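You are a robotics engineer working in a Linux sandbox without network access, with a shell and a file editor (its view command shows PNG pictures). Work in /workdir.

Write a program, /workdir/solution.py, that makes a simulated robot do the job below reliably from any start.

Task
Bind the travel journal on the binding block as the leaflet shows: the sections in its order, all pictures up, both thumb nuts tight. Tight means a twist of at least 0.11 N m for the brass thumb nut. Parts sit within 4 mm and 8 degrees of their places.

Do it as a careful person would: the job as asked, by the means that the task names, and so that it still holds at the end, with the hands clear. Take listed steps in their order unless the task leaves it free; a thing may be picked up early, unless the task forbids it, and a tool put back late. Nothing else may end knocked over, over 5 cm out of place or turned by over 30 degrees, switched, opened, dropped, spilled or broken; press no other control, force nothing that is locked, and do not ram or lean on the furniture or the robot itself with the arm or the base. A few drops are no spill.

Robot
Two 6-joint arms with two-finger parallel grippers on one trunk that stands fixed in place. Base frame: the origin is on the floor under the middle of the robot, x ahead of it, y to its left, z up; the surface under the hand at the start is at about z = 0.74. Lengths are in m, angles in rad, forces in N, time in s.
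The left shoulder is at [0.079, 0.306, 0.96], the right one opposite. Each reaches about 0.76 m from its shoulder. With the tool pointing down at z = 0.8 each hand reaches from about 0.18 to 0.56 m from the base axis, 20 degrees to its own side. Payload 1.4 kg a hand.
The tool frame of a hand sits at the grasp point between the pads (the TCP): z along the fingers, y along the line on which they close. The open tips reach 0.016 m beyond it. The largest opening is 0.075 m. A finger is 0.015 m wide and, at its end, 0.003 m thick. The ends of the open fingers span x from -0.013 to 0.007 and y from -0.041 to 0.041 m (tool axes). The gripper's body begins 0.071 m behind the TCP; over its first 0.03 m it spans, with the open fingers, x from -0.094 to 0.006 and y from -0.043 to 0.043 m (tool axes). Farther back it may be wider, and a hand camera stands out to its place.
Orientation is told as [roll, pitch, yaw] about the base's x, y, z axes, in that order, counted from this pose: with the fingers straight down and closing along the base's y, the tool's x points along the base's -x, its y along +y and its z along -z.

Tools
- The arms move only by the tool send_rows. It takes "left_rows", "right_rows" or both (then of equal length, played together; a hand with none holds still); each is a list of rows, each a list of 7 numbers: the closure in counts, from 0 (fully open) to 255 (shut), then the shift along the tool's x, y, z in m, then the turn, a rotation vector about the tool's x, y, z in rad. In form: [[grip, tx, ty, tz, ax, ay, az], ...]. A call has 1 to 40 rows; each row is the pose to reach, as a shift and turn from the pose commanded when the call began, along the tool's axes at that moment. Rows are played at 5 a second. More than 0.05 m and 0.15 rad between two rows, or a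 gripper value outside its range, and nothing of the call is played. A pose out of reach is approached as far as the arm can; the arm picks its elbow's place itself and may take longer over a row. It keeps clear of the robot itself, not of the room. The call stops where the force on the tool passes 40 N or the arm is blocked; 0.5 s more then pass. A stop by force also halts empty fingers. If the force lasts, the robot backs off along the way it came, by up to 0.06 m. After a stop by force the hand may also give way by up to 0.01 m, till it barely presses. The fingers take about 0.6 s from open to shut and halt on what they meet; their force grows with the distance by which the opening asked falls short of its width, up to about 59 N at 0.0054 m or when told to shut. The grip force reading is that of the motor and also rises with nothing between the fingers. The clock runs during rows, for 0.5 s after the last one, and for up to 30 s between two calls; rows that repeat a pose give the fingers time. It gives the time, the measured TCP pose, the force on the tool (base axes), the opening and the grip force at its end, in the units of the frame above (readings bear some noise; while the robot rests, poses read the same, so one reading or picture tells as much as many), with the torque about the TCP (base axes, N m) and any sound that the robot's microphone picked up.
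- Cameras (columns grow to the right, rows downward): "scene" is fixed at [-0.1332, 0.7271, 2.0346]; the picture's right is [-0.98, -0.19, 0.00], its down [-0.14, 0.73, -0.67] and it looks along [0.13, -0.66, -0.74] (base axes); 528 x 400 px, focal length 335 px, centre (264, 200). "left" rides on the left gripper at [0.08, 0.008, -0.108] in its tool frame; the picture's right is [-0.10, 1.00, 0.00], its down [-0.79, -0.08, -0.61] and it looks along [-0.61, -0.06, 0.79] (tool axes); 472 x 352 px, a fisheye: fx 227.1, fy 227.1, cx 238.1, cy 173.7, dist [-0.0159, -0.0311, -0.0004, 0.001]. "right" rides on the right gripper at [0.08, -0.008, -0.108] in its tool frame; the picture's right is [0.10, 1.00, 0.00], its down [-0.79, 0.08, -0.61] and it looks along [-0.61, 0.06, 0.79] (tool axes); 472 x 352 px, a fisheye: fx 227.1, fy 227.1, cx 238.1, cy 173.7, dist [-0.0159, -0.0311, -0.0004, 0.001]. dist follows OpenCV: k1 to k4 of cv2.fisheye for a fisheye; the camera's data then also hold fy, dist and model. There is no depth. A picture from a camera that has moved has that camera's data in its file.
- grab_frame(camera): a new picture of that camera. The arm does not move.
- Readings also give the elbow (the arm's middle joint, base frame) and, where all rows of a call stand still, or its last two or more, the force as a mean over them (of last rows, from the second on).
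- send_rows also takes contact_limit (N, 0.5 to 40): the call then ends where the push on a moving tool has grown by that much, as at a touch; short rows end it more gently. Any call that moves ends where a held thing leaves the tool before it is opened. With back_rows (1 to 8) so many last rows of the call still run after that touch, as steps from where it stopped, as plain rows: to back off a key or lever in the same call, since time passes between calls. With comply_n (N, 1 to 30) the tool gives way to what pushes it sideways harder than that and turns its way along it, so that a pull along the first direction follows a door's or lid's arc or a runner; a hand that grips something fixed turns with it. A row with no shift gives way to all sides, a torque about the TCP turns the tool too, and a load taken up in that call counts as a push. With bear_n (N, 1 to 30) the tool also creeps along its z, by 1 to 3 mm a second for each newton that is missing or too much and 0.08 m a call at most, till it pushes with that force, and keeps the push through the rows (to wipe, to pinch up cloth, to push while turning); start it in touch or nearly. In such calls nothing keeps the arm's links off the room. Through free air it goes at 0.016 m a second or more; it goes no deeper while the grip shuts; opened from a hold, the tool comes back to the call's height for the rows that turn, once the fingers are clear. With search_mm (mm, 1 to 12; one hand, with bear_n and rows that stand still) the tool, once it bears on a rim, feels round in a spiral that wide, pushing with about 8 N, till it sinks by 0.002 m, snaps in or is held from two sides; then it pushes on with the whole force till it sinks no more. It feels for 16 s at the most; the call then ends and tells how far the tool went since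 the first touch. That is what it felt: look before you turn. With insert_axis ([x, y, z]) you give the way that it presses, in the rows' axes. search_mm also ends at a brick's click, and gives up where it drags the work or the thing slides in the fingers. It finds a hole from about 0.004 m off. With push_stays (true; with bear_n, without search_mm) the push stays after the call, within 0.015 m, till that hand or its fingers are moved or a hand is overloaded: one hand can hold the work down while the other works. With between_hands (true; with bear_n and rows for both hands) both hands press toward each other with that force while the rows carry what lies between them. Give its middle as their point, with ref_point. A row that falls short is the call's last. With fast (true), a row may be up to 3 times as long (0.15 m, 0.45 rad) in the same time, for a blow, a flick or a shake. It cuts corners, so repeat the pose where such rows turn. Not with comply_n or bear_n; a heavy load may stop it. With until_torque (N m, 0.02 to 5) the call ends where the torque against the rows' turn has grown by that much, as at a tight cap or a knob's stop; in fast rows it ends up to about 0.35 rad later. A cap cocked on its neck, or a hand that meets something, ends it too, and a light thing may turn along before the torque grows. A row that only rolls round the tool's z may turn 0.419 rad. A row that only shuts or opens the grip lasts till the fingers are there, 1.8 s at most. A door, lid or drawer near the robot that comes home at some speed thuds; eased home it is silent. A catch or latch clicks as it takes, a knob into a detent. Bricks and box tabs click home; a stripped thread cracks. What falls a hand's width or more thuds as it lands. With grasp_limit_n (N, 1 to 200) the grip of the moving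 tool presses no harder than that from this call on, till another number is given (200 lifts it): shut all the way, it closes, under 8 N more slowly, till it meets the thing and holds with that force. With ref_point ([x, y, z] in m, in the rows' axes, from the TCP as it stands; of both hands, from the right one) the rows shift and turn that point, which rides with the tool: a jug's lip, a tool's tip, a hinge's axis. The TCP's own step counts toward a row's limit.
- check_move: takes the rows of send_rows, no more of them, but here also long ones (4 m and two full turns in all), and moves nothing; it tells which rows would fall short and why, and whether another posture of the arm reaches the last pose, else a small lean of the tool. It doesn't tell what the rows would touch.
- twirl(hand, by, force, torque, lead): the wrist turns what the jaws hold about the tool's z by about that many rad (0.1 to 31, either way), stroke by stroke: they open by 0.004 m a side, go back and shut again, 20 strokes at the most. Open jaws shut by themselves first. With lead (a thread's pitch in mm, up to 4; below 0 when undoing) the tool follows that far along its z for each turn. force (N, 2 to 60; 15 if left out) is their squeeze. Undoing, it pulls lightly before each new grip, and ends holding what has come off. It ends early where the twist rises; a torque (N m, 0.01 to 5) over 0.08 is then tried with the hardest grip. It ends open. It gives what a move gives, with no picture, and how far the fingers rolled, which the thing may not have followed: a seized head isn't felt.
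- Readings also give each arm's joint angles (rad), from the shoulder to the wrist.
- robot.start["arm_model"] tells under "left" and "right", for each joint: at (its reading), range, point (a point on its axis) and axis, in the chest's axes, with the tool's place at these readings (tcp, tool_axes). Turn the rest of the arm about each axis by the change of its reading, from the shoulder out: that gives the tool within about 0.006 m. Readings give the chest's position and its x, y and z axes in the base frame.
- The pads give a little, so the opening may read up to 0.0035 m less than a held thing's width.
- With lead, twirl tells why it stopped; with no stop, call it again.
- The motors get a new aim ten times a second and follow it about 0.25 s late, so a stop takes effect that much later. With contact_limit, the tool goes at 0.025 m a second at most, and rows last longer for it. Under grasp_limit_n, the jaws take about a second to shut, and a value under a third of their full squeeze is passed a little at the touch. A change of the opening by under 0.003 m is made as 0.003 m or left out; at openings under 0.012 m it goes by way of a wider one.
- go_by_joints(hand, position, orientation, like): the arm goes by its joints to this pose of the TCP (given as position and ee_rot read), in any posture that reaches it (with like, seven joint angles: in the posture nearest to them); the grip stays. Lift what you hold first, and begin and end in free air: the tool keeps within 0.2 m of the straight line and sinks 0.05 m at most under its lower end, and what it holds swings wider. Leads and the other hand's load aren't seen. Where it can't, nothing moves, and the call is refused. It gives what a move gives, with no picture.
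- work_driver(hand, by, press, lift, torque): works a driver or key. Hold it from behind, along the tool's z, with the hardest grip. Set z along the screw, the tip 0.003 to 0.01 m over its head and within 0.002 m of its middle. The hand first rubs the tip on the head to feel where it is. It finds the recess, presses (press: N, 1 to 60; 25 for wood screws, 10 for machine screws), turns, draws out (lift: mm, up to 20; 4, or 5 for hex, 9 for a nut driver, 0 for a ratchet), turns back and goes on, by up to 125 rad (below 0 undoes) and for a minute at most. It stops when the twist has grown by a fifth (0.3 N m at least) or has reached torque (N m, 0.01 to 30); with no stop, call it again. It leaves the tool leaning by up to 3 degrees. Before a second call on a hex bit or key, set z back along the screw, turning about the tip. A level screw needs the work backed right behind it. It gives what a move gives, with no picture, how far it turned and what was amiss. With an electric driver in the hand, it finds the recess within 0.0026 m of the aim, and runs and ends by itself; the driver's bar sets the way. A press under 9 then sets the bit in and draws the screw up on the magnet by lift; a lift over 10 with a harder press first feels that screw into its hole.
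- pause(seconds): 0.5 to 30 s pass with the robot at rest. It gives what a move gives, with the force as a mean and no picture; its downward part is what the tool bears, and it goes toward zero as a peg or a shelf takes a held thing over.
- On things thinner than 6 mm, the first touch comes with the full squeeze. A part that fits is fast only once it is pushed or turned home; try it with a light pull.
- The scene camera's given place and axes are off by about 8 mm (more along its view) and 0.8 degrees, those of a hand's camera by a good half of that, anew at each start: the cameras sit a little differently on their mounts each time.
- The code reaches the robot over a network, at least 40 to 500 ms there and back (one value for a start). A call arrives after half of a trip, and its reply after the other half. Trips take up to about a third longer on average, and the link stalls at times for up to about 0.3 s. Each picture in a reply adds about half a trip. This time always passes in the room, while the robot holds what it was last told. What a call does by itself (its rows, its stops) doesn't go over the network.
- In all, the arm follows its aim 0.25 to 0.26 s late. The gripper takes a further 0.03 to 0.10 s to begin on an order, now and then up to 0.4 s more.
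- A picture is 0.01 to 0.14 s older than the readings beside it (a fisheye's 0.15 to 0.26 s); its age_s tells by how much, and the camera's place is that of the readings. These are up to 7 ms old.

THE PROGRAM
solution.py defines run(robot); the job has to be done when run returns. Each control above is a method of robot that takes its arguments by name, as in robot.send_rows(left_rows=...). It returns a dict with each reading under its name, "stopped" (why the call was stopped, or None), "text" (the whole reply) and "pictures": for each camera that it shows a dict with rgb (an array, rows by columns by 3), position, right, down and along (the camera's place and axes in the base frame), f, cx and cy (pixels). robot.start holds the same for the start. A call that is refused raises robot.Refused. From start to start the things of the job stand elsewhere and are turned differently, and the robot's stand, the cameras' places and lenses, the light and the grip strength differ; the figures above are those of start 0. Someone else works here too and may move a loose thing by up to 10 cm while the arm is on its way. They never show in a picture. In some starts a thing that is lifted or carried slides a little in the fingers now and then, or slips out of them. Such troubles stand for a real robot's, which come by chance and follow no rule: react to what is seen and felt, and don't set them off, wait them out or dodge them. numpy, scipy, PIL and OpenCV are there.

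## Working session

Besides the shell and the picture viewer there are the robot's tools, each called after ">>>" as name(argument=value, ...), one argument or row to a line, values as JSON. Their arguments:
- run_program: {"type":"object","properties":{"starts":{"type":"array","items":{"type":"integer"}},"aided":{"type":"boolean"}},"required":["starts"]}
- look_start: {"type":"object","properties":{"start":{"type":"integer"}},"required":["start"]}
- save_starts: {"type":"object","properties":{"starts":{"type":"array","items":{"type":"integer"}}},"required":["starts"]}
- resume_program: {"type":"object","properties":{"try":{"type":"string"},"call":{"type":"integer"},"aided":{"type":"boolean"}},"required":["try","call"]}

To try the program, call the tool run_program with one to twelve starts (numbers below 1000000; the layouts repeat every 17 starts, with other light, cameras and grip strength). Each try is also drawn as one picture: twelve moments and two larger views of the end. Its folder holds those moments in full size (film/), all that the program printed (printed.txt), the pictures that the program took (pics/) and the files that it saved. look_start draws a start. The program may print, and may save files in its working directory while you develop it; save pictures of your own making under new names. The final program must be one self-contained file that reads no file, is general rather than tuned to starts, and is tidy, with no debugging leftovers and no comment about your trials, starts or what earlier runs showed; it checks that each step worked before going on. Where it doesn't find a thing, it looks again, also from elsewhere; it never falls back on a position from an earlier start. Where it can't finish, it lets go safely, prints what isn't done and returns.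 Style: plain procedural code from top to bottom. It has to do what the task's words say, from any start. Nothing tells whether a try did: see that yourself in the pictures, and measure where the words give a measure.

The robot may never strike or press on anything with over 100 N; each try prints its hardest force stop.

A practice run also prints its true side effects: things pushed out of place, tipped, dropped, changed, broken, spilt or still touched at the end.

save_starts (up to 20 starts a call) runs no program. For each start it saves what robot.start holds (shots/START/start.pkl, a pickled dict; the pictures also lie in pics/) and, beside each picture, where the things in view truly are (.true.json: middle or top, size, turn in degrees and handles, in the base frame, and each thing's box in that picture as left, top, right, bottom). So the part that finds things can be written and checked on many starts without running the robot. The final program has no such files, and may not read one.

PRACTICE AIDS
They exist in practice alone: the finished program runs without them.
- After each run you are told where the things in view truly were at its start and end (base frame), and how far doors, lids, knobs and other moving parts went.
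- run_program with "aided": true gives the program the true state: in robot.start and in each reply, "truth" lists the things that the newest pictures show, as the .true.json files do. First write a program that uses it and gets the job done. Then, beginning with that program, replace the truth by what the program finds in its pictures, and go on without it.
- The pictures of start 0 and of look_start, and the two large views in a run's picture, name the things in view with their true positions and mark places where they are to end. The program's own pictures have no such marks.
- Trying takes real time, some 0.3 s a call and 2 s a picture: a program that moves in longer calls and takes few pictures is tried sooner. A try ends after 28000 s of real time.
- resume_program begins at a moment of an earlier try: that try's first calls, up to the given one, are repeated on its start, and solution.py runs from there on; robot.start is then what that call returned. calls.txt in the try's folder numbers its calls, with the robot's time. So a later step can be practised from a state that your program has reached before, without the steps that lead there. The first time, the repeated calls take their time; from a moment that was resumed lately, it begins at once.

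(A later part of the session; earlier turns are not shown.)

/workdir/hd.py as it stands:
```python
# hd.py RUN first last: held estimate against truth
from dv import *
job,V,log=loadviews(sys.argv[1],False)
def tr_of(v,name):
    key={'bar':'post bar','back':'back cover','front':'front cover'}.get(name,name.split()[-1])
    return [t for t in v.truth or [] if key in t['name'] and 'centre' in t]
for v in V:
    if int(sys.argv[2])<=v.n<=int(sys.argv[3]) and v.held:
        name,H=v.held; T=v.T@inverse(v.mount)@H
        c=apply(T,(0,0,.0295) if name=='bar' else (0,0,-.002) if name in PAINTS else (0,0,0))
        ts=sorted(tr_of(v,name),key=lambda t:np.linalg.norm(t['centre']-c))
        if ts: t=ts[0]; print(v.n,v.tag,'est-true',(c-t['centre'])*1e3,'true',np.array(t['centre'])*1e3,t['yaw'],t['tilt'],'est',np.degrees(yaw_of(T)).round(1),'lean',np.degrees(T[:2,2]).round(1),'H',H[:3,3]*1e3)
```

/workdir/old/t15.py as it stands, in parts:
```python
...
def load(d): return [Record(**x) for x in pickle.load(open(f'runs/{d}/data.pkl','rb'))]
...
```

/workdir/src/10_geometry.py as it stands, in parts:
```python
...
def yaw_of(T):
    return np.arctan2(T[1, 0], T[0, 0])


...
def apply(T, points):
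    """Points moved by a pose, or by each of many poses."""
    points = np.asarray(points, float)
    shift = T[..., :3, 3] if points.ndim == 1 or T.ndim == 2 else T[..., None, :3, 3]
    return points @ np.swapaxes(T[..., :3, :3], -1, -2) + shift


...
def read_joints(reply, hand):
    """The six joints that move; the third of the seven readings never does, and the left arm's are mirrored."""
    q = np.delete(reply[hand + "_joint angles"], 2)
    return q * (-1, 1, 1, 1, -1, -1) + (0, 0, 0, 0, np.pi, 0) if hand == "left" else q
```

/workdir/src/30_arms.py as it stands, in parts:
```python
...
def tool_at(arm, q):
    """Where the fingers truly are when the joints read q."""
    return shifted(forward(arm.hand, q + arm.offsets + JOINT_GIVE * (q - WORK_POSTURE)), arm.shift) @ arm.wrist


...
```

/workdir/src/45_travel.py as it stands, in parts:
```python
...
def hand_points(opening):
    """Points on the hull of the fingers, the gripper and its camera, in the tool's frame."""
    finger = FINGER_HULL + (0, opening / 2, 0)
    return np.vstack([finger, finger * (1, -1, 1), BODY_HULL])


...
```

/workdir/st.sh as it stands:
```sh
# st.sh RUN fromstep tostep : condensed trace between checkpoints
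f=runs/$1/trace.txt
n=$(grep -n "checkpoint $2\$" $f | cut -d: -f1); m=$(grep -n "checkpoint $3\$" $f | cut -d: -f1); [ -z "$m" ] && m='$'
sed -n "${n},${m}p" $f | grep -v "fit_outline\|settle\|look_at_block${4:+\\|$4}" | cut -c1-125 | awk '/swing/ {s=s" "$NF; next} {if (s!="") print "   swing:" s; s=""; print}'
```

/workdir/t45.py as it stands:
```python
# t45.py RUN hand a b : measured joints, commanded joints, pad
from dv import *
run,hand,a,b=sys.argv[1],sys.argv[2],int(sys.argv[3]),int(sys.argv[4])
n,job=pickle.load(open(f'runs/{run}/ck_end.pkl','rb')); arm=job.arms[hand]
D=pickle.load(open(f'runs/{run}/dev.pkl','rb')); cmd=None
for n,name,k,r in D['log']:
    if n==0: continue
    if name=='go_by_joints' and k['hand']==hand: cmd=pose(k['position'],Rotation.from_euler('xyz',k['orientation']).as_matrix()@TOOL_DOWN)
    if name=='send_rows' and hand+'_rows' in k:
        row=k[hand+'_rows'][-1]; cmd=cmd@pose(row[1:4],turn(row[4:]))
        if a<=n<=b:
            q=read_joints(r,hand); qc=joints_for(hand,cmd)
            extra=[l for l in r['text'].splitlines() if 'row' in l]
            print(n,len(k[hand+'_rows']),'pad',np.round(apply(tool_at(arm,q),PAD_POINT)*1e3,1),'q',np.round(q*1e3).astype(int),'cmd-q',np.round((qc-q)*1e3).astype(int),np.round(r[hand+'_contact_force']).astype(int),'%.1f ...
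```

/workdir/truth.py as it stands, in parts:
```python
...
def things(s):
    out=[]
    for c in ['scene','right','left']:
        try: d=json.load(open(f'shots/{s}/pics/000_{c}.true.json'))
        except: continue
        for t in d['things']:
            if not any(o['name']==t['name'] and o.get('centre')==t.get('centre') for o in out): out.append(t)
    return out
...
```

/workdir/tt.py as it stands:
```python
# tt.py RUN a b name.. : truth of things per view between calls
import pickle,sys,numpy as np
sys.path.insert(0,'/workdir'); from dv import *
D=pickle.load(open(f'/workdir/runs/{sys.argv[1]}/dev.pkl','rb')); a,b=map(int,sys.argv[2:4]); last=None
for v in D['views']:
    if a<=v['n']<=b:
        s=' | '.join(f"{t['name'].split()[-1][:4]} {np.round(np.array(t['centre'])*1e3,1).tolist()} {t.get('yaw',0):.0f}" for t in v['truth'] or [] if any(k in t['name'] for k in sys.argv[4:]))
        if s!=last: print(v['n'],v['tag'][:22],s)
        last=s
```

```bash
cd /workdir && awk '$1>=318 && $1<=420' runs/032_start7/trace.txt | grep -v "fit_outline\|look_at_block" | cut -c1-150 | head -90
```

```text
 319    754  see_held  -> 0.0002376
 319    754  too_high  -> -0.006195
 321    759  plate_is_down R front <0.0 0.0 39.0 y0.0 l0.0>
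 322    759   plate_is_down -> True
 322    759 ## checkpoint 11
 322    759 put_washer first washer [-73.  18.   0.]
 322    759  inspect_small first washer
 324    766   fit_small  -> fit s1.00 v1.00 m1.00 <536.8 -338.6 758.0 y0.0 l0.0>
 326    773   fit_small  -> fit s1.00 v1.00 m1.00 <536.4 -338.2 758.6 y-0.0 l0.0>
 326    773   inspect_small -> True
 326    773  plan_move  -> R c4.2 p[0. 0. 0.] t37 r0 y-0
 326    773  plan_move  -> R c1.9 p[0. 0. 0.] t0 r0 y90 via<324.0 -36.0 747.5 y-120.0 l0.0>
 326    773  pick first washer R c1.9 p[0. 0. 0.] t0 r0 y90 via<324.0 -36.0 747.5 y-120.0 l0.0>
 328    780   fit_small  -> fit s1.00 v1.00 m1.00 <535.2 -339.5 758.3 y0.0 l0.0>
 328    780   see first washer -> <535.2 -339.5 758.3 y0.0 l0.0>
 328    780   feel_floor  -> <535.2 -339.5 758.3 y0.0 l0.0>
 331    785   settle  -> 0.9198
 332    787   shut -> 17.2
 334    790   see_held  -> 0.0007391
 334    790   pick -> True
 334    790  put_down 
 337    802   see_held  -> 0.0002406
 340    809  plan_move  -> L c1.1 p[0. 0. 0.] t20 r0 y-15
 340    809  pick first washer L c1.1 p[0. 0. 0.] t20 r0 y-15
 344    823   fit_small  -> fit s1.00 v1.00 m1.00 <322.5 -35.3 744.4 y-120.1 l0.2>
 344    823   see first washer -> <322.5 -35.3 744.4 y-120.1 l0.2>
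 345    826   feel_floor  -> <320.8 -36.6 742.5 y-120.1 l0.2>
 349    832   settle  -> 3.985
 351    836   pick -> False
 351    836  inspect_small first washer
 355    850   fit_small  -> fit s1.00 v1.00 m0.75 <323.4 -35.0 742.7 y-120.1 l0.1>
 358    861   fit_small  -> fit s0.97 v1.00 m0.79 <326.2 -33.8 744.1 y-120.1 l0.1>
 358    861   inspect_small -> True
 358    861  plan_move  -> L c1.2 p[0. 0. 0.] t20 r0 y30
 358    861  pick first washer L c1.2 p[0. 0. 0.] t20 r0 y30
 360    868   fit_small  -> fit s0.36 v1.00 m0.10 <328.0 -34.2 742.7 y-120.1 l0.1>
 360    868   see first washer -> None
 360    868   pick -> False
 360    868  inspect_small first washer
 363    881   fit_small  -> fit s1.00 v1.00 m0.61 <324.2 -35.3 742.5 y-120.1 l0.1>
 366    892   fit_small  -> fit s1.00 v1.00 m1.00 <318.9 -32.3 756.8 y20.7 l0.1>
 366    892   inspect_small -> True
 366    892  plan_move  -> L c1.6 p[0. 0. 0.] t20 r0 y-75
 366    892  pick first washer L c1.6 p[0. 0. 0.] t20 r0 y-75
 368    898   fit_small  -> fit s1.00 v1.00 m1.00 <325.2 -36.8 743.6 y20.7 l0.1>
 368    898   see first washer -> <325.2 -36.8 743.6 y20.7 l0.1>
 369    901   feel_floor  -> <325.9 -37.9 742.5 y20.7 l0.1>
 373    908   settle  -> 4.82
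 375    912   pick -> False
 375    912  inspect_small first washer
 378    922   fit_small  -> fit s1.00 v1.00 m0.49 <323.8 -35.6 742.6 y20.7 l0.1>
 381    934   fit_small  -> fit s1.00 v1.00 m0.77 <326.5 -33.9 743.5 y20.7 l0.1>
 384    946   fit_small  -> fit s0.97 v1.00 m0.97 <324.2 -35.8 743.1 y20.7 l0.1>
 384    946   inspect_small -> True
 384    946  plan_move  -> L c2.1 p[0. 0. 0.] t20 r0 y-30
 384    946  plan_move  -> R c2.1 p[0. 0. 0.] t10 r0 y-30 via<324.0 -36.0 747.5 y0.0 l0.0>
 384    946  pick first washer L c2.1 p[0. 0. 0.] t20 r0 y-30
 387    958   fit_small  -> fit s1.00 v0.94 m1.00 <327.4 -34.1 743.3 y20.7 l0.1>
 387    958   see first washer -> <327.4 -34.1 743.3 y20.7 l0.1>
 388    961   feel_floor  -> <328.2 -34.3 742.5 y20.7 l0.1>
 392    968   settle  -> 4.429
 394    971   pick -> False
 394    971  inspect_small first washer
 397    982   fit_small  -> fit s1.00 v1.00 m0.63 <324.4 -35.1 742.8 y20.7 l0.1>
 400    994   fit_small  -> fit s0.97 v1.00 m0.88 <326.9 -33.8 743.4 y20.7 l0.1>
 400    994   inspect_small -> True
 400    994  plan_move  -> L c2.2 p[0. 0. 0.] t20 r0 y15
 400    994  plan_move  -> R c2.2 p[0. 0. 0.] t10 r0 y15 via<348.0 -60.0 747.5 y-40.0 l0.0>
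 400    994  pick first washer R c2.2 p[0. 0. 0.] t10 r0 y15 via<348.0 -60.0 747.5 y-40.0 l0.0>
 403   1006   fit_small  -> fit s0.94 v1.00 m0.81 <323.2 -34.1 742.3 y20.7 l0.1>
 403   1006   see first washer -> <323.2 -34.1 742.3 y20.7 l0.1>
 404   1009   feel_floor  -> <323.1 -34.2 742.5 y20.7 l0.1>
 408   1016   settle  -> 1.275
 409   1018   shut -> 16.0
 411   1020   see_held  -> 0.0001798
 411   1020   pick -> True
 411   1020  put_down 
 413   1028   see_held  -> 9.382e-05
 416   1034  plan_move  -> L c1.1 p[0. 0. 0.] t20 r0 y-90
 416   1034  pick first washer L c1.1 p[0. 0. 0.] t20 r0 y-90
 420   1048   fit_small  -> fit s1.00 v1.00 m1.00 <345.3 -62.0 744.1 y-40.0 l0.1>
 420   1048   see first washer -> <345.3 -62.0 744.1 y-40.0 l0.1>
```

```bash
cd /workdir && cat > t49.py <<'E'
from dv import *
import re,glob
for d in sorted(glob.glob('runs/031_*')+glob.glob('runs/032_*')):
    n,job=pickle.load(open(f'{d}/ck_end.pkl','rb')); D=pickle.load(open(f'{d}/dev.pkl','rb')); log={e[0]:e for e in D['log']}
    L=open(d+'/trace.txt').read().splitlines(); out=[]; prev=None
    for i,l in enumerate(L):
        if 'feel_floor' in l:
            n=int(l.split()[0]); z=float(l.split('<')[1].split()[2]); e=log[n]
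            if e[1]!='send_rows': continue
            hand='left' if 'left_rows' in e[2] else 'right'; arm=job.arms[hand]
            T=tool_at(arm,read_joints(e[3],hand)); tips=apply(T,hand_points(e[3][hand+'_opening']))[:,2].min()
            name=L[i-1].split()[4]; seen=float(L[i-1].split('<')[1].split()[2])
            res=next(x for x in L[i:] if 'pick ->' in x).split()[-1]
            floor=740 if z<748.4 and not (name=='nut' and z>750) else 748
            out.append('%s%s z%.1f seen%+.1f tips%.1f F%.0f %s'%(hand[0],name[0],z,seen-z,tips*1e3,e[3][hand+'_contact_force'][2],res[0]))
    print(d[5:],' | '.join(out[:9]))
E
python t49.py
```

```text
031_start0 lw z742.5 seen+0.1 tips741.3 F8 T | lw z742.5 seen-0.1 tips740.9 F7 T | rn z746.5 seen+0.4 tips738.1 F6 T | ln z746.5 seen+0.9 tips740.6 F5 T | rn z746.5 seen+0.4 tips739.4 F8 T | ln z746.5 seen+1.0 tips740.9 F5 T
031_start16 lw z746.5 seen-0.1 tips747.1 F6 T | lw z746.5 seen-0.2 tips746.5 F7 T | ln z746.5 seen+0.9 tips743.1 F8 T | rn z746.5 seen+0.1 tips736.2 F6 T | ln z750.5 seen+1.3 tips745.4 F6 T
031_start2 lw z746.5 seen-0.7 tips743.9 F6 T | lw z746.5 seen-0.4 tips744.7 F6 T | rn z746.5 seen+0.9 tips740.6 F6 T | ln z750.5 seen+0.6 tips743.3 F4 T | ln z750.5 seen+0.9 tips743.3 F2 T | ln z750.5 seen+0.8 tips743.4 F5 T | rn z746.5 seen-0.6 tips738.7 F2 T | rn z747.3 seen-1.0 tips737.4 F2 T | ln z750.5 seen+0.0 tips743.1 F5 T
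031_start4 
032_start1 rn z746.5 seen+0.3 tips740.2 F6 T | rn z747.3 seen-1.6 tips737.2 F2 T | rn z747.3 seen-2.9 tips735.7 F18 F | rn z747.3 seen-1.2 tips736.9 F13 T | ln z754.5 seen-6.9 tips750.9 F7 T
032_start10 lw z746.5 seen+0.1 tips745.0 F6 T | lw z746.5 seen+0.2 tips744.8 F7 T | rn z746.5 seen-0.6 tips739.5 F5 T | ln z750.5 seen+0.5 tips744.5 F7 T | rn z746.5 seen-0.9 tips737.7 F4 T | ln z750.5 seen+1.0 tips744.4 F6 T
032_start11 rn z746.5 seen+0.6 tips739.4 F10 T | rn z746.5 seen+1.2 tips742.4 F8 T | rn z741.3 seen+3.4 tips734.9 F4 T | rn z746.5 seen+1.3 tips742.0 F6 T | rn z746.5 seen+1.0 tips742.2 F7 T | rn z746.5 seen+1.0 tips742.0 F7 T | rn z747.3 seen+1.4 tips741.0 F8 T | rn z750.5 seen+0.7 tips744.2 F7 T | rn z746.5 seen+1.2 tips742.2 F7 T
032_start15 
032_start3 lw z742.5 seen-0.2 tips741.8 F7 T | lw z742.5 seen+0.2 tips742.6 F6 T | rn z746.5 seen-0.1 tips739.1 F6 T | ln z746.5 seen+0.5 tips743.8 F6 F | ln z746.5 seen+0.7 tips741.3 F7 T | rn z754.5 seen+0.1 tips745.8 F4 T | ln z746.5 seen+0.5 tips741.4 F6 T
032_start4 r- z749.0 seen-3.6 tips739.5 F2 F | r- z749.0 seen-3.5 tips740.7 F2 F
032_start7 lw z742.5 seen+1.9 tips743.5 F8 F | lw z742.5 seen+1.1 tips743.2 F9 F | lw z742.5 seen+0.8 tips742.9 F9 F | rw z742.5 seen-0.2 tips741.1 F9 T | lw z750.5 seen-6.4 tips743.5 F7 F | lw z742.5 seen+1.1 tips743.5 F8 F | lw z742.5 seen+1.3 tips743.0 F8 F | lw z742.5 seen+1.1 tips743.3 F7 F | lw z750.5 seen-8.3 tips744.2 F6 F
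032_start8 lw z742.5 seen+0.6 tips743.0 F8 F | lw z742.5 seen+0.7 tips742.8 F9 F | lw z742.5 seen+0.6 tips743.4 F9 F | lw z742.5 seen-0.3 tips742.8 F8 F | lw z742.5 seen+0.4 tips743.4 F9 F | rw z742.5 seen+1.3 tips741.9 F8 T | lw z742.5 seen+1.0 tips743.0 F7 T
```

```bash
cd /workdir && grep "!!\|STOPPED" runs/032_start8/trace.txt | cut -c1-150; awk '$1>=640 && $1<=800' runs/032_start8/trace.txt | grep -v "fit_outline\|look_at_block" | cut -c1-130 | head -100; python tt.py 032_start8 655 680 washer 2>&1 | tail -12
```

```text
 298    764  !! look_at_block: the block is not where it was
 673   1702  !! put_washer: the first washer is not on its post
 781   1993   !! inspect_small: there is no room to look
 783   1997   !! inspect_small: there is no room to look
 785   2000   !! inspect_small: there is no room to look
 787   2004   !! inspect_small: there is no room to look
 789   2007   !! inspect_small: there is no room to look
 640   1638   settle  -> 3.338
 641   1640   shut -> 17.4
 643   1642   see_held  -> 0.0008005
 643   1642   pick -> True
 645   1649  see_held  -> 0.0001049
 645   1649  see block 0.15 -> <497.7 90.2 770.0 y-84.5 l0.0>
 649   1656  settle  -> 0.9615
 650   1659  too_high  -> -0.002626
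 652   1663  see_held  -> 4.314e-05
 652   1663  see block 0.15 -> <497.3 90.1 769.1 y-84.5 l0.0>
 657   1672  settle  -> 0.7135
 658   1675  too_high  -> -0.001838
 660   1678  see_held  -> 0.0001413
 660   1678  see block 0.15 -> <497.9 90.0 769.6 y-84.4 l0.0>
 667   1690  settle  -> 2.141
 668   1693  too_high  -> -0.003101
 671   1697  fit_small  -> fit s0.39 v1.00 m0.06 <508.3 168.0 811.0 y-84.5 l0.0>
 673   1702  fit_small  -> fit s0.52 v1.00 m0.00 <510.0 168.9 809.1 y-84.7 l0.0>
 673   1702  !! put_washer: the first washer is not on its post
 673   1702 free_hands 
 675   1706 put_washer first washer [-73.  18.   0.]
 675   1706  inspect_small first washer
 677   1711   fit_small  -> fit s0.00 v0.30 m0.00 <506.8 165.7 825.2 y-150.0 l0.4>
 679   1717   fit_small  -> fit s0.24 v1.00 m0.00 <597.9 117.8 758.6 y0.0 l0.0>
 681   1723   fit_small  -> fit s0.42 v1.00 m0.42 <597.8 118.7 757.6 y0.0 l0.0>
 681   1723   inspect_small -> False
 689   1746  likely_places (,,,) first washer -> (<396.8 -62.9 742.5 y0.0 l0.0>)
 689   1746  inspect_small first washer
 692   1758   fit_small  -> fit s0.18 v1.00 m0.14 <398.0 -61.1 742.6 y-0.0 l0.0>
 694   1765   fit_small  -> fit s0.33 v1.00 m0.33 <344.6 -163.3 755.6 y0.0 l0.0>
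 696   1771   fit_small  -> fit s0.36 v1.00 m0.28 <340.1 -162.2 756.2 y0.0 l0.0>
 696   1771   inspect_small -> False
 726   1833  likely_places . first washer -> (<729.5 264.1 746.5 y0.0 l0.0>,<346.7 24.9 742.5 y0.0 l0.0>,<729.5 264.1 746.5 y0.0 l
 726   1833  inspect_small first washer
 729   1849   fit_small  -> fit s0.39 v1.00 m0.04 <732.8 265.0 746.9 y-0.0 l0.0>
 731   1854   fit_small  -> fit s0.33 v1.00 m0.33 <731.8 263.7 746.9 y0.0 l0.0>
 733   1858   fit_small  -> fit s0.52 v1.00 m0.52 <780.7 232.7 757.9 y0.0 l0.1>
 733   1858   inspect_small -> False
 733   1858  inspect_small first washer
 736   1868   fit_small  -> fit s0.36 v1.00 m0.36 <345.4 23.5 742.0 y0.0 l0.0>
 739   1880   fit_small  -> fit s0.45 v1.00 m0.45 <345.0 23.9 741.7 y0.0 l0.0>
 739   1880   inspect_small -> False
 739   1880  inspect_small first washer
 741   1887   fit_small  -> fit s0.39 v1.00 m0.00 <725.2 265.0 745.4 y0.0 l0.0>
 743   1892   fit_small  -> fit s0.48 v1.00 m0.48 <732.9 263.1 747.7 y-0.0 l0.0>
 743   1892   inspect_small -> False
 743   1892  inspect_small first washer
 746   1904   fit_small  -> fit s0.33 v1.00 m0.33 <346.2 22.6 741.7 y0.0 l0.0>
 749   1916   fit_small  -> fit s0.42 v1.00 m0.42 <345.2 24.4 742.2 y0.0 l0.0>
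 749   1916   inspect_small -> False
 778   1976  likely_places . first washer -> (<655.6 5.9 742.5 y-0.0 l0.0>) (5s cpu)
 778   1976  inspect_small first washer
 781   1993   fit_small  -> fit s0.42 v1.00 m0.00 <656.1 6.2 742.8 y-0.0 l0.0>
 781   1993   !! inspect_small: there is no room to look
 781   1993 free_hands 
 783   1997 put_washer first washer [-73.  18.   0.]
 783   1997  inspect_small first washer
 783   1997   !! inspect_small: there is no room to look
 783   1997 free_hands 
 785   2000 put_washer first washer [-73.  18.   0.]
 785   2000  inspect_small first washer
 785   2000   !! inspect_small: there is no room to look
 785   2000 free_hands 
 787   2004 put_washer first washer [-73.  18.   0.]
 787   2004  inspect_small first washer
 787   2004   !! inspect_small: there is no room to look
 787   2004 free_hands 
 789   2007 put_washer first washer [-73.  18.   0.]
 789   2007  inspect_small first washer
 789   2007   !! inspect_small: there is no room to look
 789   2007 clear_away 
 789   2007  free_hands 
 793   2018 ## checkpoint 12
 793   2018 ## checkpoint end
660 look_at_block:first wa wash [512.0, 164.0, 849.0] -62 | wash [535.0, -281.0, 758.0] 90
671 <lambda>:first washer wash [491.0, 167.0, 811.0] -118 | wash [535.0, -281.0, 758.0] 90
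```

```bash
cd /workdir && cat sv.py | head -30; python tt.py 032_start8 600 700 washer post front block 2>&1 | tail -12 | cut -c1-250; python sv.py 032_start8 660 671 673 677; python hd.py 032_start8 640 670 | cut -c1-200
```

```text
# sv.py RUN n1 n2 ... [c=cols] [s=scale]: show views by call number
from dv import *
job,V,log=loadviews(sys.argv[1],False); a=sys.argv[2:]
o={x.split('=')[0]:float(x.split('=')[1]) for x in a if '=' in x}; ns=[int(x) for x in a if '=' not in x]
show([min(V,key=lambda v:abs(v.n-n)) for n in ns],cols=int(o.get('c',3)),sc=o.get('s',1.0))
603 look_at:first washer bloc [498.0, 91.0, 755.0] -84 | bar [490.0, 164.0, 796.0] -84 | cove [499.0, 92.0, 807.0] -84 | wash [322.0, -24.0, 742.0] 128 | wash [535.0, -281.0, 758.0] 90
609 pick:first washer bloc [498.0, 91.0, 755.0] -84 | bar [490.0, 164.0, 796.0] -84 | cove [499.0, 92.0, 807.0] -84 | wash [322.0, -24.0, 742.0] 128
611 look_at:first washer bloc [498.0, 91.0, 755.0] -84 | bar [490.0, 164.0, 796.0] -84 | cove [499.0, 92.0, 807.0] -84 | wash [322.0, -24.0, 742.0] 128 | wash [535.0, -281.0, 758.0] 90
618 pick:first washer bloc [498.0, 91.0, 755.0] -84 | bar [490.0, 164.0, 796.0] -84 | cove [499.0, 92.0, 807.0] -84 | wash [322.0, -24.0, 742.0] 128
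626 pick:first washer bloc [498.0, 91.0, 755.0] -84 | bar [490.0, 164.0, 796.0] -84 | cove [499.0, 92.0, 807.0] -84 | wash [320.0, -25.0, 762.0] 128
629 put_down:first washer bloc [498.0, 91.0, 755.0] -84 | bar [490.0, 164.0, 796.0] -84 | cove [499.0, 92.0, 807.0] -84 | wash [370.0, -24.0, 763.0] -32 | wash [535.0, -281.0, 758.0] 90
635 pick:first washer bloc [498.0, 91.0, 755.0] -84 | bar [490.0, 164.0, 796.0] -84 | cove [499.0, 92.0, 807.0] -84 | wash [371.0, -23.0, 742.0] -32 | wash [535.0, -281.0, 758.0] 90
643 pick:first washer bloc [498.0, 91.0, 755.0] -84 | bar [490.0, 164.0, 796.0] -84 | cove [499.0, 92.0, 807.0] -84 | wash [370.0, -22.0, 761.0] -32 | wash [535.0, -281.0, 758.0] 90
645 look_at_block:first wa bloc [498.0, 91.0, 755.0] -84 | bar [490.0, 164.0, 796.0] -84 | cove [499.0, 92.0, 807.0] -84 | wash [511.0, 163.0, 850.0] -62 | wash [535.0, -281.0, 758.0] 90
652 look_at_block:first wa bloc [498.0, 91.0, 755.0] -84 | bar [490.0, 164.0, 796.0] -84 | cove [499.0, 92.0, 807.0] -84 | wash [512.0, 164.0, 851.0] -62 | wash [535.0, -281.0, 758.0] 90
660 look_at_block:first wa bloc [498.0, 91.0, 755.0] -84 | bar [490.0, 164.0, 796.0] -84 | cove [499.0, 92.0, 807.0] -84 | wash [512.0, 164.0, 849.0] -62 | wash [535.0, -281.0, 758.0] 90
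671 <lambda>:first washer bloc [498.0, 91.0, 755.0] -84 | bar [490.0, 164.0, 796.0] -84 | cove [499.0, 92.0, 807.0] -84 | wash [491.0, 167.0, 811.0] -118 | wash [535.0, -281.0, 758.0] 90
643 pick:first washer est-true [3.26 0.46 1.88] true [370. -22. 761.] -32.0 0 est -120.2 lean [-0.1  0.1] H [-0.99  0.   17.54]
645 look_at_block:first washer est-true [ 2.56 -0.6  -0.82] true [511. 163. 850.] -62.0 1 est -150.1 lean [-0.   0.1] H [-0.23 -0.2  17.4 ]
652 look_at_block:first washer est-true [ 2.59 -0.63 -1.99] true [512. 164. 851.] -62.0 1 est -150.1 lean [ 0.  -0.4] H [-0.26 -0.29 17.41]
660 look_at_block:first washer est-true [ 2.65 -1.31 -1.66] true [512. 164. 849.] -62.0 1 est -150.0 lean [ 0.1 -0.3] H [-0.28 -0.32 17.41]
```

View /workdir/v/a.png

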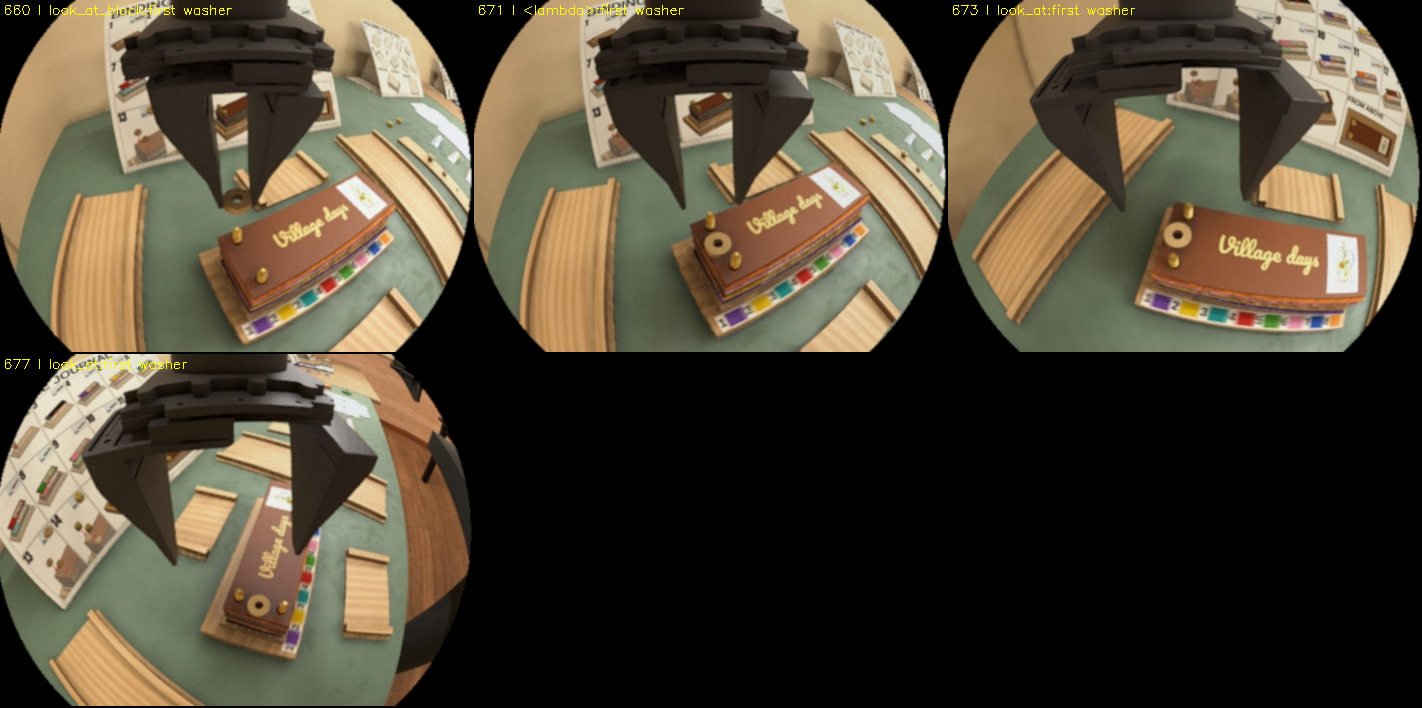

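```bash
cd /workdir && cat src/42_spotting.py && sed -n 1,60p src/50_survey.py | grep -n "def \|^[A-Z]" ; grep -n "def small_places" -A22 src/*.py | cut -d- -f3- | cut -c1-170
```

```text
# ---------------------------------------------------------------- spotting the small parts

TRAY_Z, BOARD_Z, PEG_Z = 0.744, 0.748, 0.756
LYING_BAR = pose((0, 0, 0.009), turn((0, np.radians(97), 0)))
LYING_NUT = pose((0, 0, NUT_RADIUS), turn((0, np.pi / 2, 0)))
BAR_INSIDE = np.vstack([patch(-0.005, 0.005, -0.022, 0.022, 0.01) + (0, 0, 0.003),
                        [(0, y, z) for y in (POST_Y, -POST_Y) for z in np.linspace(0.014, 0.054, 6)]])
BAR_OUTSIDE = np.vstack([border(-0.015, 0.015, -0.033, 0.033, 0.015), [(0, y, 0.068) for y in (POST_Y, -POST_Y)],
                         [(0, y, z) for y in (-0.028, 0, 0.028) for z in (0.03, 0.05)]])
STANDING = np.array([0.004, 0.004, 0.002, 0.005, 0.005, 0.08])


def step_up(x):
    return np.clip(0.5 + x, 0, 1)


def brass_share(image):
    """How surely each pixel shows brass rather than wood, paint or the table."""
    red = image[..., 0] + 0.02
    green, depth = image[..., 1] / red, (1.25 * image[..., 1] - image[..., 2]) / red
    return (step_up((depth - 0.545) / 0.06) * step_up((0.95 - green) / 0.08) * step_up((green - 0.585) / 0.05)
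            * step_up((red - 0.4) / 0.2)).astype(np.float32)


def ring(radius, z, count=10):
    angles = np.arange(count) * 2 * np.pi / count
    return np.stack([radius * np.cos(angles), radius * np.sin(angles), np.full(count, z)], 1)


def brass_blobs(view):
    """The middle pixel of each patch of brass nearby, and its area in square millimetres."""
    share = cv2.GaussianBlur(brass_share(view.image), (0, 0), 1.0) * view.clear
    _, _, stats, middles = cv2.connectedComponentsWithStats((share > 0.4).astype(np.uint8))
    away = np.linalg.norm(on_plane(view, middles[1:], BOARD_Z) - view.T[:3, 3], axis=1)
    areas = stats[1:, cv2.CC_STAT_AREA] * (1000 * away / view.lens.f) ** 2
    return share, [(pixel, area) for pixel, area, d in zip(middles[1:], areas, away) if d < 0.42 and 25 < area < 3000]


def dark_spots(view, z):
    """Places at this height where a dark spot has a brighter, warm ring all round it."""
    plan = from_above(view, z, 0.001, farthest=0.36)
    grey = cv2.GaussianBlur(plan.image.sum(-1), (0, 0), 1.0)
    steps = np.round(ring(5.5, 0, 8)[:, :2]).astype(int)
    around = np.sort([np.roll(grey * plan.clear, step, (0, 1)) for step in steps], 0)
    warm = cv2.blur(plan.image[..., 0] - plan.image[..., 2], (11, 11)) > 0.2
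    depth = (around[1] - cv2.blur(grey, (3, 3))) / (around[4] + 0.3) * warm * (around[0] > 0) * plan.clear
    peaks = np.argwhere((depth > 0.04) & (depth == cv2.dilate(depth, np.ones((9, 9), np.uint8))))
    return [plan.points[i, j] for i, j in sorted(peaks.tolist(), key=lambda at: -depth[at[0], at[1]])[:12]]


def bar_guesses(view, share, pixel):
    """The standing and the lying pose that best cover a patch of brass."""
    guesses = []
    places = on_plane(view, pixel, TABLE_Z + 0.01) + patch(-0.035, 0.035, -0.035, 0.035, 0.0035) - 0.01 * UP
    for stance, span in ((np.eye(4), np.pi), (LYING_BAR, 2 * np.pi)):
        best = []
        for yaw in np.arange(0, span, np.pi / 15):
            T = flat_pose(0, 0, 0, yaw) @ stance
            inside, outside = (sample(share, project(view, places[:, None] + apply(T, points))).mean(1)
                               for points in (BAR_INSIDE, BAR_OUTSIDE))
            score = inside - 0.6 * outside
            best.append((score.max(), shifted(T, places[score.argmax()])))
        score, T = max(best, key=lambda b: b[0])
        guesses += [T] if score > 0.25 else []
    return guesses


def small_guesses(view, kind):
    if kind == "washer":
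        return [pose(p - UP * WASHER_HEIGHT / 2) for p in dark_spots(view, PEG_Z + WASHER_HEIGHT)]
    share, blobs = brass_blobs(view)
    if kind == "bar":
        return [T for pixel, area in blobs if area > 120 for T in bar_guesses(view, share, pixel)]
    middles = [on_plane(view, pixel, TABLE_Z + 0.007) for pixel, area in blobs if area < 500]
    return ([pose(p) for p in middles] + [pose(p - UP * NUT_HEIGHT / 2) for p in dark_spots(view, TABLE_Z + NUT_HEIGHT)]
            + [flat_pose(p[0], p[1], TABLE_Z, yaw) @ LYING_NUT for p in middles for yaw in np.arange(4) * np.pi / 4])


def material_fit(view, T, kind):
    """How well the colours on and round a small part at this pose suit it, from 0 to 1."""
    def shown(points):
        pixels = project(view, apply(T, points))
        return sample(view.image, pixels)[sample(view.clear, pixels) > 0.99]

    eye = apply(inverse(T), view.T[:3, 3])
    if kind == "bar":
        inside, outside = shown(BAR_INSIDE), shown(BAR_OUTSIDE)
    else:
        half, radius = (NUT_HEIGHT / 2, NUT_RADIUS) if kind == "nut" else (WASHER_HEIGHT / 2, WASHER_RADIUS)
        side = ring(radius, 0, 24)
        inside = shown(np.vstack([ring(0.69 * radius, np.copysign(half, eye[2]))]
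                                 + [side[unit(side) @ unit(eye * (1, 1, 0)) > 0.6]] * (kind == "nut")))
        outside = shown(ring(2 * radius, 0))
    if len(inside) < 4 or len(outside) < 4:
        return 0.0
    if kind == "washer":
        red, green, blue = np.median(inside, 0)
        tan = step_up((green / red - 0.69) / 0.06) * step_up((0.73 - blue / red) / 0.1)
        return tan * (1 - brass_share(inside).mean())
    glare = 0.7 * (inside[:, 1] * GREY > 215)
    return float(np.clip(1.5 * (np.maximum(brass_share(inside), glare).mean() - brass_share(outside).mean()), 0, 1))


def fit_small(view, T, kind, spread=STANDING):
    """Fits a small part's outline; its merit, from 0 to 1, counts edges and colours."""
    lying = abs(T[2, 2]) < 0.7
    spread = np.r_[spread[:5], 0.3] if lying and kind == "nut" else spread
    scale = view.lens.f / np.linalg.norm(T[:3, 3] - view.T[:3, 3])
    fit = fit_outline(view, T, outline_of(kind), spread, (max(0.004 * scale, 3), max(0.0025 * scale, 2.5), 2, 2))
    fit.merit = fit.support * material_fit(view, fit.T, kind) * min(fit.seen / 0.8, 1) if fit.count else 0.0
    return fit


def spot_small(view, kind):
    """All that looks like a bar, a nut or a washer in a picture, the likeliest first."""
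    found = []
    for fit in sorted((fit_small(view, T, kind) for T in small_guesses(view, kind)), key=lambda fit: -fit.merit):
        if fit.merit > 0.3 and all(distance(fit.T, other.T) > 0.012 for other in found):
            found.append(fit)
    return found


def slid_to(view, T, z):
    """The pose moved along the line of sight to this height."""
    ray = T[:3, 3] - view.T[:3, 3]
    return shifted(T, ray * (z - T[2, 3]) / ray[2])


def table_height(T, kind):
    """The height of a small part's frame when it rests on the table in this stance."""
    lying = abs(T[2, 2]) < 0.7
    return TABLE_Z + {"bar": 0.009 * lying, "nut": NUT_RADIUS if lying else NUT_HEIGHT / 2, "washer": WASHER_HEIGHT / 2}[kind]


def agreed_places(sightings, kind):
    """Poses at which the lines of sight of several views meet, each with its weight, the weightiest first."""
    places = []
    while sightings and len(places) < 5:
        eyes = np.array([view.T[:3, 3] for view, _ in sightings])
        rays = unit(np.array([fit.T[:3, 3] for _, fit in sightings]) - eyes)
        merits = np.array([fit.merit for _, fit in sightings]) ** 3
        options = []
        for view, fit in sightings:
            for rise in np.arange(0, 0.075, 0.001):
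                T = slid_to(view, fit.T, table_height(fit.T, kind) + rise)
                misses = np.linalg.norm(np.cross(T[:3, 3] - eyes, rays), axis=1)
                weight = merits @ np.exp(-0.5 * (misses / 0.002) ** 2) * (1 - 3 * rise) + 0.3 * fit.merit ** 3
                options.append(Record(T=T, weight=weight, misses=misses))
        places.append(max(options, key=lambda option: option.weight))
        sightings = [s for s, miss in zip(sightings, places[-1].misses) if miss > 0.008]
    return places
5:FLAT_THINGS = ["block"] + list(PAINTS)
6:WASHERS, NUTS = ["first washer", "second washer"], ["first nut", "second nut"]
7:ROUGH = np.array([0.01, 0.01, 0.01, 0.05, 0.05, 0.1])
8:CLOSE = np.array([0.004, 0.004, 0.002, 0.01, 0.01, 0.03])
9:LEVEL = np.array([0.004, 0.004, 0.001, 0.005, 0.005, 0.05])
12:def learn_mount(job, arm):
24:def survey_poses(hand):
32:def thing_at(T, level=False, sure=True):
37:def top_height(name):
41:def levelled(T, z):
45:def same_place(A, B):
49:def evidence(sightings):
53:def sightings_at(views, name, T):
59:def calibrate_roughly(job, views):
src/50_survey.py:127:def small_places(job, views, kind, hidden):
    """Where the views show parts of this kind, apart from the hidden things."""
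    views = [past_things(job, view, hidden) for view in views]
    return agreed_places([(view, fit) for view in views for fit in spot_small(view, kind)], kind)


def read_order(job, views):
    """The sections from the bottom up, by the numbered colours on the block."""
    names, misses = list(SECTION_PAINTS), np.zeros((len(SWATCHES), len(SECTION_PAINTS)))
    for view in views:
        fit = fit_outline(view, job.things["block"].T, outline_of("block"), CLOSE, (4, 2.5, 2))
        for k, swatch in enumerate(SWATCHES if fit.support > 0.6 else ()):
            points = apply(fit.T, swatch + patch(-0.003, 0.003, -0.002, 0.002, 0.002))
            colour = colour_at(view, points)
            if colour is not None and np.linalg.norm(points[0] - view.T[:3, 3]) < 0.33:
                unlike = paint_misses(colour)
                misses[k] += [np.log1p(unlike[name]) for name in names]
    if (misses.sum(1) == 0).any():
        raise RuntimeError("the order of the sections cannot be read")
    return [names[k] for k in linear_sum_assignment(misses)[1]]


def survey(job):
```

```bash
cd /workdir && for d in runs/029_* runs/031_* runs/032_*; do echo -n "${d#runs/}: "; awk '/put_washer [fs]/ {k="w"} /put_nut [fs]/ {k="n"} /square_stack/ {k=""} /feel_nut/ {f=1} /too_high/ && k!="" {printf "%s%.1f ", k, $NF*1000} /!! put_(washer|nut).*post/ {printf "!! "}' $d/trace.txt; echo; done; grep -n "POST_\|WASHER_\|NUT_\|PEG_Z\|BOARD_Z\|TRAY_Z" src/40_models.py | head -12
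```

```text
029_start14: w-7.5 w-2.3 w-6.3 n-1.5 n-7.5 n-1.2 n-5.5 
029_start16: 
029_start2: w-7.2 w-3.6 n-1.7 n-0.5 n-5.3 n-1.9 n-6.3 
029_start4: 
031_start0: w-6.5 w-7.2 n2.5 n-6.5 n1.8 n-4.2 
031_start16: w-6.3 w-6.4 n-4.3 n-6.5 n-2.7 n-6.7 
031_start2: w-8.3 w-6.5 n-0.8 n-0.0 n-1.2 n-6.0 n-0.2 n-7.7 
031_start4: 
032_start1: w-6.4 w-6.2 n-0.9 n-4.3 n4.0 n1.4 n1.7 n-3.7 
032_start10: w-8.3 w-6.7 n-2.3 n-7.0 n-2.5 n-5.9 
032_start11: w-6.5 w-5.8 n-1.0 n-1.6 n-6.4 n-1.5 n-2.2 n-1.6 n-0.6 n-1.8 n-6.8 
032_start15: 
032_start3: w-7.1 w-4.3 n-2.7 n-6.8 n-3.3 n-5.6 
032_start4: 
032_start7: w-8.7 w-7.3 n-2.7 n-7.4 n1.1 n-8.1 
032_start8: w-2.6 w-1.8 w-3.1 !! 
104:POST_Y, POST_RADIUS, POST_TOP, POST_FLAT = 0.018, 0.0027, 0.06, 0.0012
105:NUT_RADIUS, NUT_HEIGHT = 0.0073, 0.013
106:WASHER_RADIUS, WASHER_HEIGHT = 0.009, 0.005
126:    for y in (POST_Y, -POST_Y):
127:        foot, tip = np.array([0, y, 0]), np.array([0, y, POST_TOP])
129:        tip = tip + 0.7 * POST_FLAT * np.cross(UP, across) * np.sign(eye[2] - POST_TOP)
130:        edges += rod_edges(foot, POST_RADIUS, lowest, POST_TOP - 0.005, eye, like_brass)
148:    end = np.copysign(NUT_HEIGHT / 2, eye[2])
149:    edges = rod_edges(np.zeros(3), NUT_RADIUS, -0.005, 0.005, eye, like_brass, 0.5)
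150:    edges.append(arc_edge((0, 0, end), NUT_RADIUS, arc_toward(-eye, 13, 1.35), 1, like_brass))
151:    edges.append(arc_edge((0, 0, -end), NUT_RADIUS, arc_toward(eye, 9, 1.35), 1, like_brass, 0.7))
158:    top = (0, 0, WASHER_HEIGHT / 2)
```

```bash
cd /workdir && grep -n "checkpoint 10" runs/032_start15/trace.txt; ./st.sh 032_start15 10 end | head -40; grep -i "cover\|block" runs/032_start15/printed.txt | head; python tt.py 032_start15 1 1000 cover 2>&1 | tail -2 | cut -c1-200; python - <<'E'
from dv import *
n,job=pickle.load(open('runs/032_start15/ck_10.pkl','rb'))
for k,t in job.things.items():
    if t.on_block is None: print(k,np.round(t.T[:3,3],3),round(np.degrees(yaw_of(t.T))))
for k,t in job.rests.items(): print('rest',k,np.round(t[:3,3],3),round(np.degrees(yaw_of(t))))
E
```

```text
469: 462   1217 ## checkpoint 10
 462   1217 ## checkpoint 10
 462   1217 lay_plate front
 462   1217  plan_move  -> None
 462   1217  plan_move  -> None
 462   1217  plan_slide front -> c[-70.   0.   0.] d[-997.1   76.5   -0. ] l0.035 short0.116
 462   1217  slide front [-70.   0.   0.] [-997.1   76.5   -0. ] 0.035
 462   1217   plan_hook  -> L <687.9 81.5 767.0 y-94.4 l39.0> <648.0 84.5 767.0 y-94.4 l39.0>
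 469   1241   inspect_plate front
 471   1248    inspect_plate -> True
 471   1248  plan_move  -> L c3.8 p[-73.   0.   0.] t-24 r-3 y180
 471   1248  plan_move  -> L c5.6 p[-73.   0.   0.] t-24 r-3 y180 via<362.7 247.5 758.5 y-84.6 l0.0>
 471   1248  plan_slide front -> None
 471   1248  pick front L c3.8 p[-73.   0.   0.] t-24 r-3 y180
 473   1257   see front -> <633.2 5.0 756.0 y-78.7 l0.0>
 479   1269   pick -> False
 479   1269  inspect_plate front
 481   1277   inspect_plate -> True
 481   1277  plan_move  -> L c9.8 p[-73.   0.   0.] t-33 r0 y180
 481   1277  plan_move  -> L c11.4 p[-73.   0.   0.] t-33 r0 y180 via<362.7 247.5 758.5 y-84.6 l0.0>
 481   1277  plan_slide front -> None
 481   1277  pick front L c9.8 p[-73.   0.   0.] t-33 r0 y180
 483   1285   see front -> <633.8 5.9 756.1 y-78.6 l0.0>
 489   1297   pick -> False
 489   1297  inspect_plate front
 491   1305   inspect_plate -> True
 491   1305  plan_move  -> L c11.3 p[-73.   0.   0.] t-33 r0 y180
 491   1305  plan_move  -> L c12.9 p[-73.   0.   0.] t-33 r0 y180 via<362.7 247.5 758.5 y-84.6 l0.0>
 491   1305  plan_slide front -> None
 491   1305  pick front L c11.3 p[-73.   0.   0.] t-33 r0 y180
 493   1314   see front -> <633.3 4.8 756.2 y-78.7 l0.0>
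 499   1325   pick -> False
 499   1325  inspect_plate front
 501   1333   inspect_plate -> True
 501   1333  plan_move  -> L c12.8 p[-73.   0.   0.] t-33 r0 y180
 501   1333  plan_move  -> L c14.4 p[-73.   0.   0.] t-33 r0 y180 via<362.7 247.5 758.5 y-84.6 l0.0>
 501   1333  plan_slide front -> None
 501   1333  pick front L c12.8 p[-73.   0.   0.] t-33 r0 y180
 503   1342   see front -> <632.8 4.9 756.4 y-78.7 l0.0>
 509   1354   pick -> False
 509   1354  inspect_plate front
Stopped, as there is no way to take the front. Not done: the front cover laid on; the first washer on; the second washer on; the first nut on; the second nut on; the stack evened up; the first nut tight; the second nut tight; the first nut tight; the second nut tight; the stack evened up again.
462 <lambda>:orange cove [523.0, 42.0, 772.0] -96 | cove [655.0, 13.0, 756.0] -94
471 look_at:front cove [523.0, 42.0, 772.0] -96 | cove [634.0, 5.0, 756.0] -78
block [0.52 0.04 0.77] -99
front [0.65 0.01 0.76] -94
first nut [ 0.34 -0.09  0.75] 0
second nut [ 0.42 -0.4   0.75] 0
first washer [ 0.53 -0.34  0.76] 0
second washer [ 0.48 -0.34  0.76] 0
rest purple [ 0.46 -0.2   0.75] -84
rest yellow [0.36 0.25 0.75] -85
rest teal [0.62 0.27 0.75] -85
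rest red [ 0.54 -0.19  0.75] -84
rest green [0.45 0.26 0.75] -85
rest pink [ 0.63 -0.18  0.75] -84
rest blue [0.54 0.26 0.75] -85
rest orange [ 0.37 -0.21  0.75] -84
rest back [0.36 0.03 0.75] -103
rest front [0.65 0.01 0.75] -94
```

```bash
cd /workdir && python t45.py 032_start15 left 472 490; awk '$1>=472 && $1<=480' runs/032_start15/trace.txt | cut -c1-150; python sv.py 032_start15 471 473 483 c=3
```

```text
472 36 pad [620.   80.5 776.5] q [ -208  1311   642   960  1945 -1998] cmd-q [  2   9  43 -30   7  -6] [0 1 1] 69.9 
474 12 pad [622.5  76.6 763. ] q [ -215  1333   654   908  1939 -1997] cmd-q [-10  33  22 -16 -10  14] [1 1 4] 69.9 
475 3 pad [622.   75.7 763.8] q [ -213  1333   656   904  1952 -1984] cmd-q [-2 45 -5  4  9 10] [1 1 2] 69.9 
476 3 pad [622.9  77.9 763.8] q [ -209  1333   656   904  1952 -1984] cmd-q [-4 47 -3 13  0  0] [-2  1  4] 69.9 
477 3 pad [622.2  76.9 763.3] q [ -208  1337   654   904  1964 -1984] cmd-q [-1 44 -1 15  1  0] [-3  1  4] 69.9 
478 4 pad [622.7  75.8 765.2] q [ -208  1325   677   883  1971 -1986] cmd-q [  0   7 -26  21  -7   2] [4 1 1] 69.9 
479 8 pad [622.8  77.  794.1] q [ -206  1283   646   958  1971 -1986] cmd-q [ -2 -36 -20  14   0   0] [ 0 -1 -1] 69.9 
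480 34 pad [596.9  21.2 825.2] q [-482 1061  878  593 1569   21] cmd-q [-4 25  6 -6 -9  8] [0 0 1] 75.0 
482 36 pad [619.7  79.8 778.9] q [ -166  1304   733   855  2128 -1998] cmd-q [  0  22  23 -17  -4  -4] [ 0 -1  1] 69.9 
484 11 pad [622.4  75.2 766.4] q [ -176  1351   681   852  2112 -1984] cmd-q [ -6  28   3 -16 -11   8] [-2  1  3] 69.9 
485 3 pad [622.3  75.6 766.6] q [ -175  1351   681   853  2114 -1984] cmd-q [-1 36 -3 17 -2  0] [0 1 3] 69.9 
486 3 pad [622.3  75.6 766.8] q [ -173  1363   658   871  2123 -1984] cmd-q [-2 32 20  6 -9  0] [-2  1  4] 69.9 
487 3 pad [622.7  75.8 765.1] q [ -173  1384   618   899  2121 -1983] cmd-q [  0  18  37 -16 -20  14] [-2  0  3] 69.9 
488 4 pad [623.6  75.4 767.2] q [ -173  1381   618   897  2123 -1984] cmd-q [ 0 -2 -3  2 -2  1] [3 0 1] 69.9 
489 8 pad [627.7  74.6 811.6] q [ -173  1316   579   979  2123 -1984] cmd-q [  0 -18   0   1   0   0] [-3  1  0] 69.9 
490 34 pad [597.5  22.3 824.8] q [-480 1072  855  613 1569   21] cmd-q [ -5  15  28 -26  -9   8] [0 0 1] 75.0 
 473   1257   fit_outline  -> fit s1.00 v0.63 m0.00 <633.1 5.0 755.8 y-78.7 l0.1>
 473   1257   fit_outline  -> fit s0.99 v0.63 m0.00 <633.2 5.0 756.0 y-78.7 l0.0>
 473   1257   see front -> <633.2 5.0 756.0 y-78.7 l0.0>
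 477   1265   settle  -> 8.844
 479   1269   pick -> False
 479   1269  inspect_plate front
```

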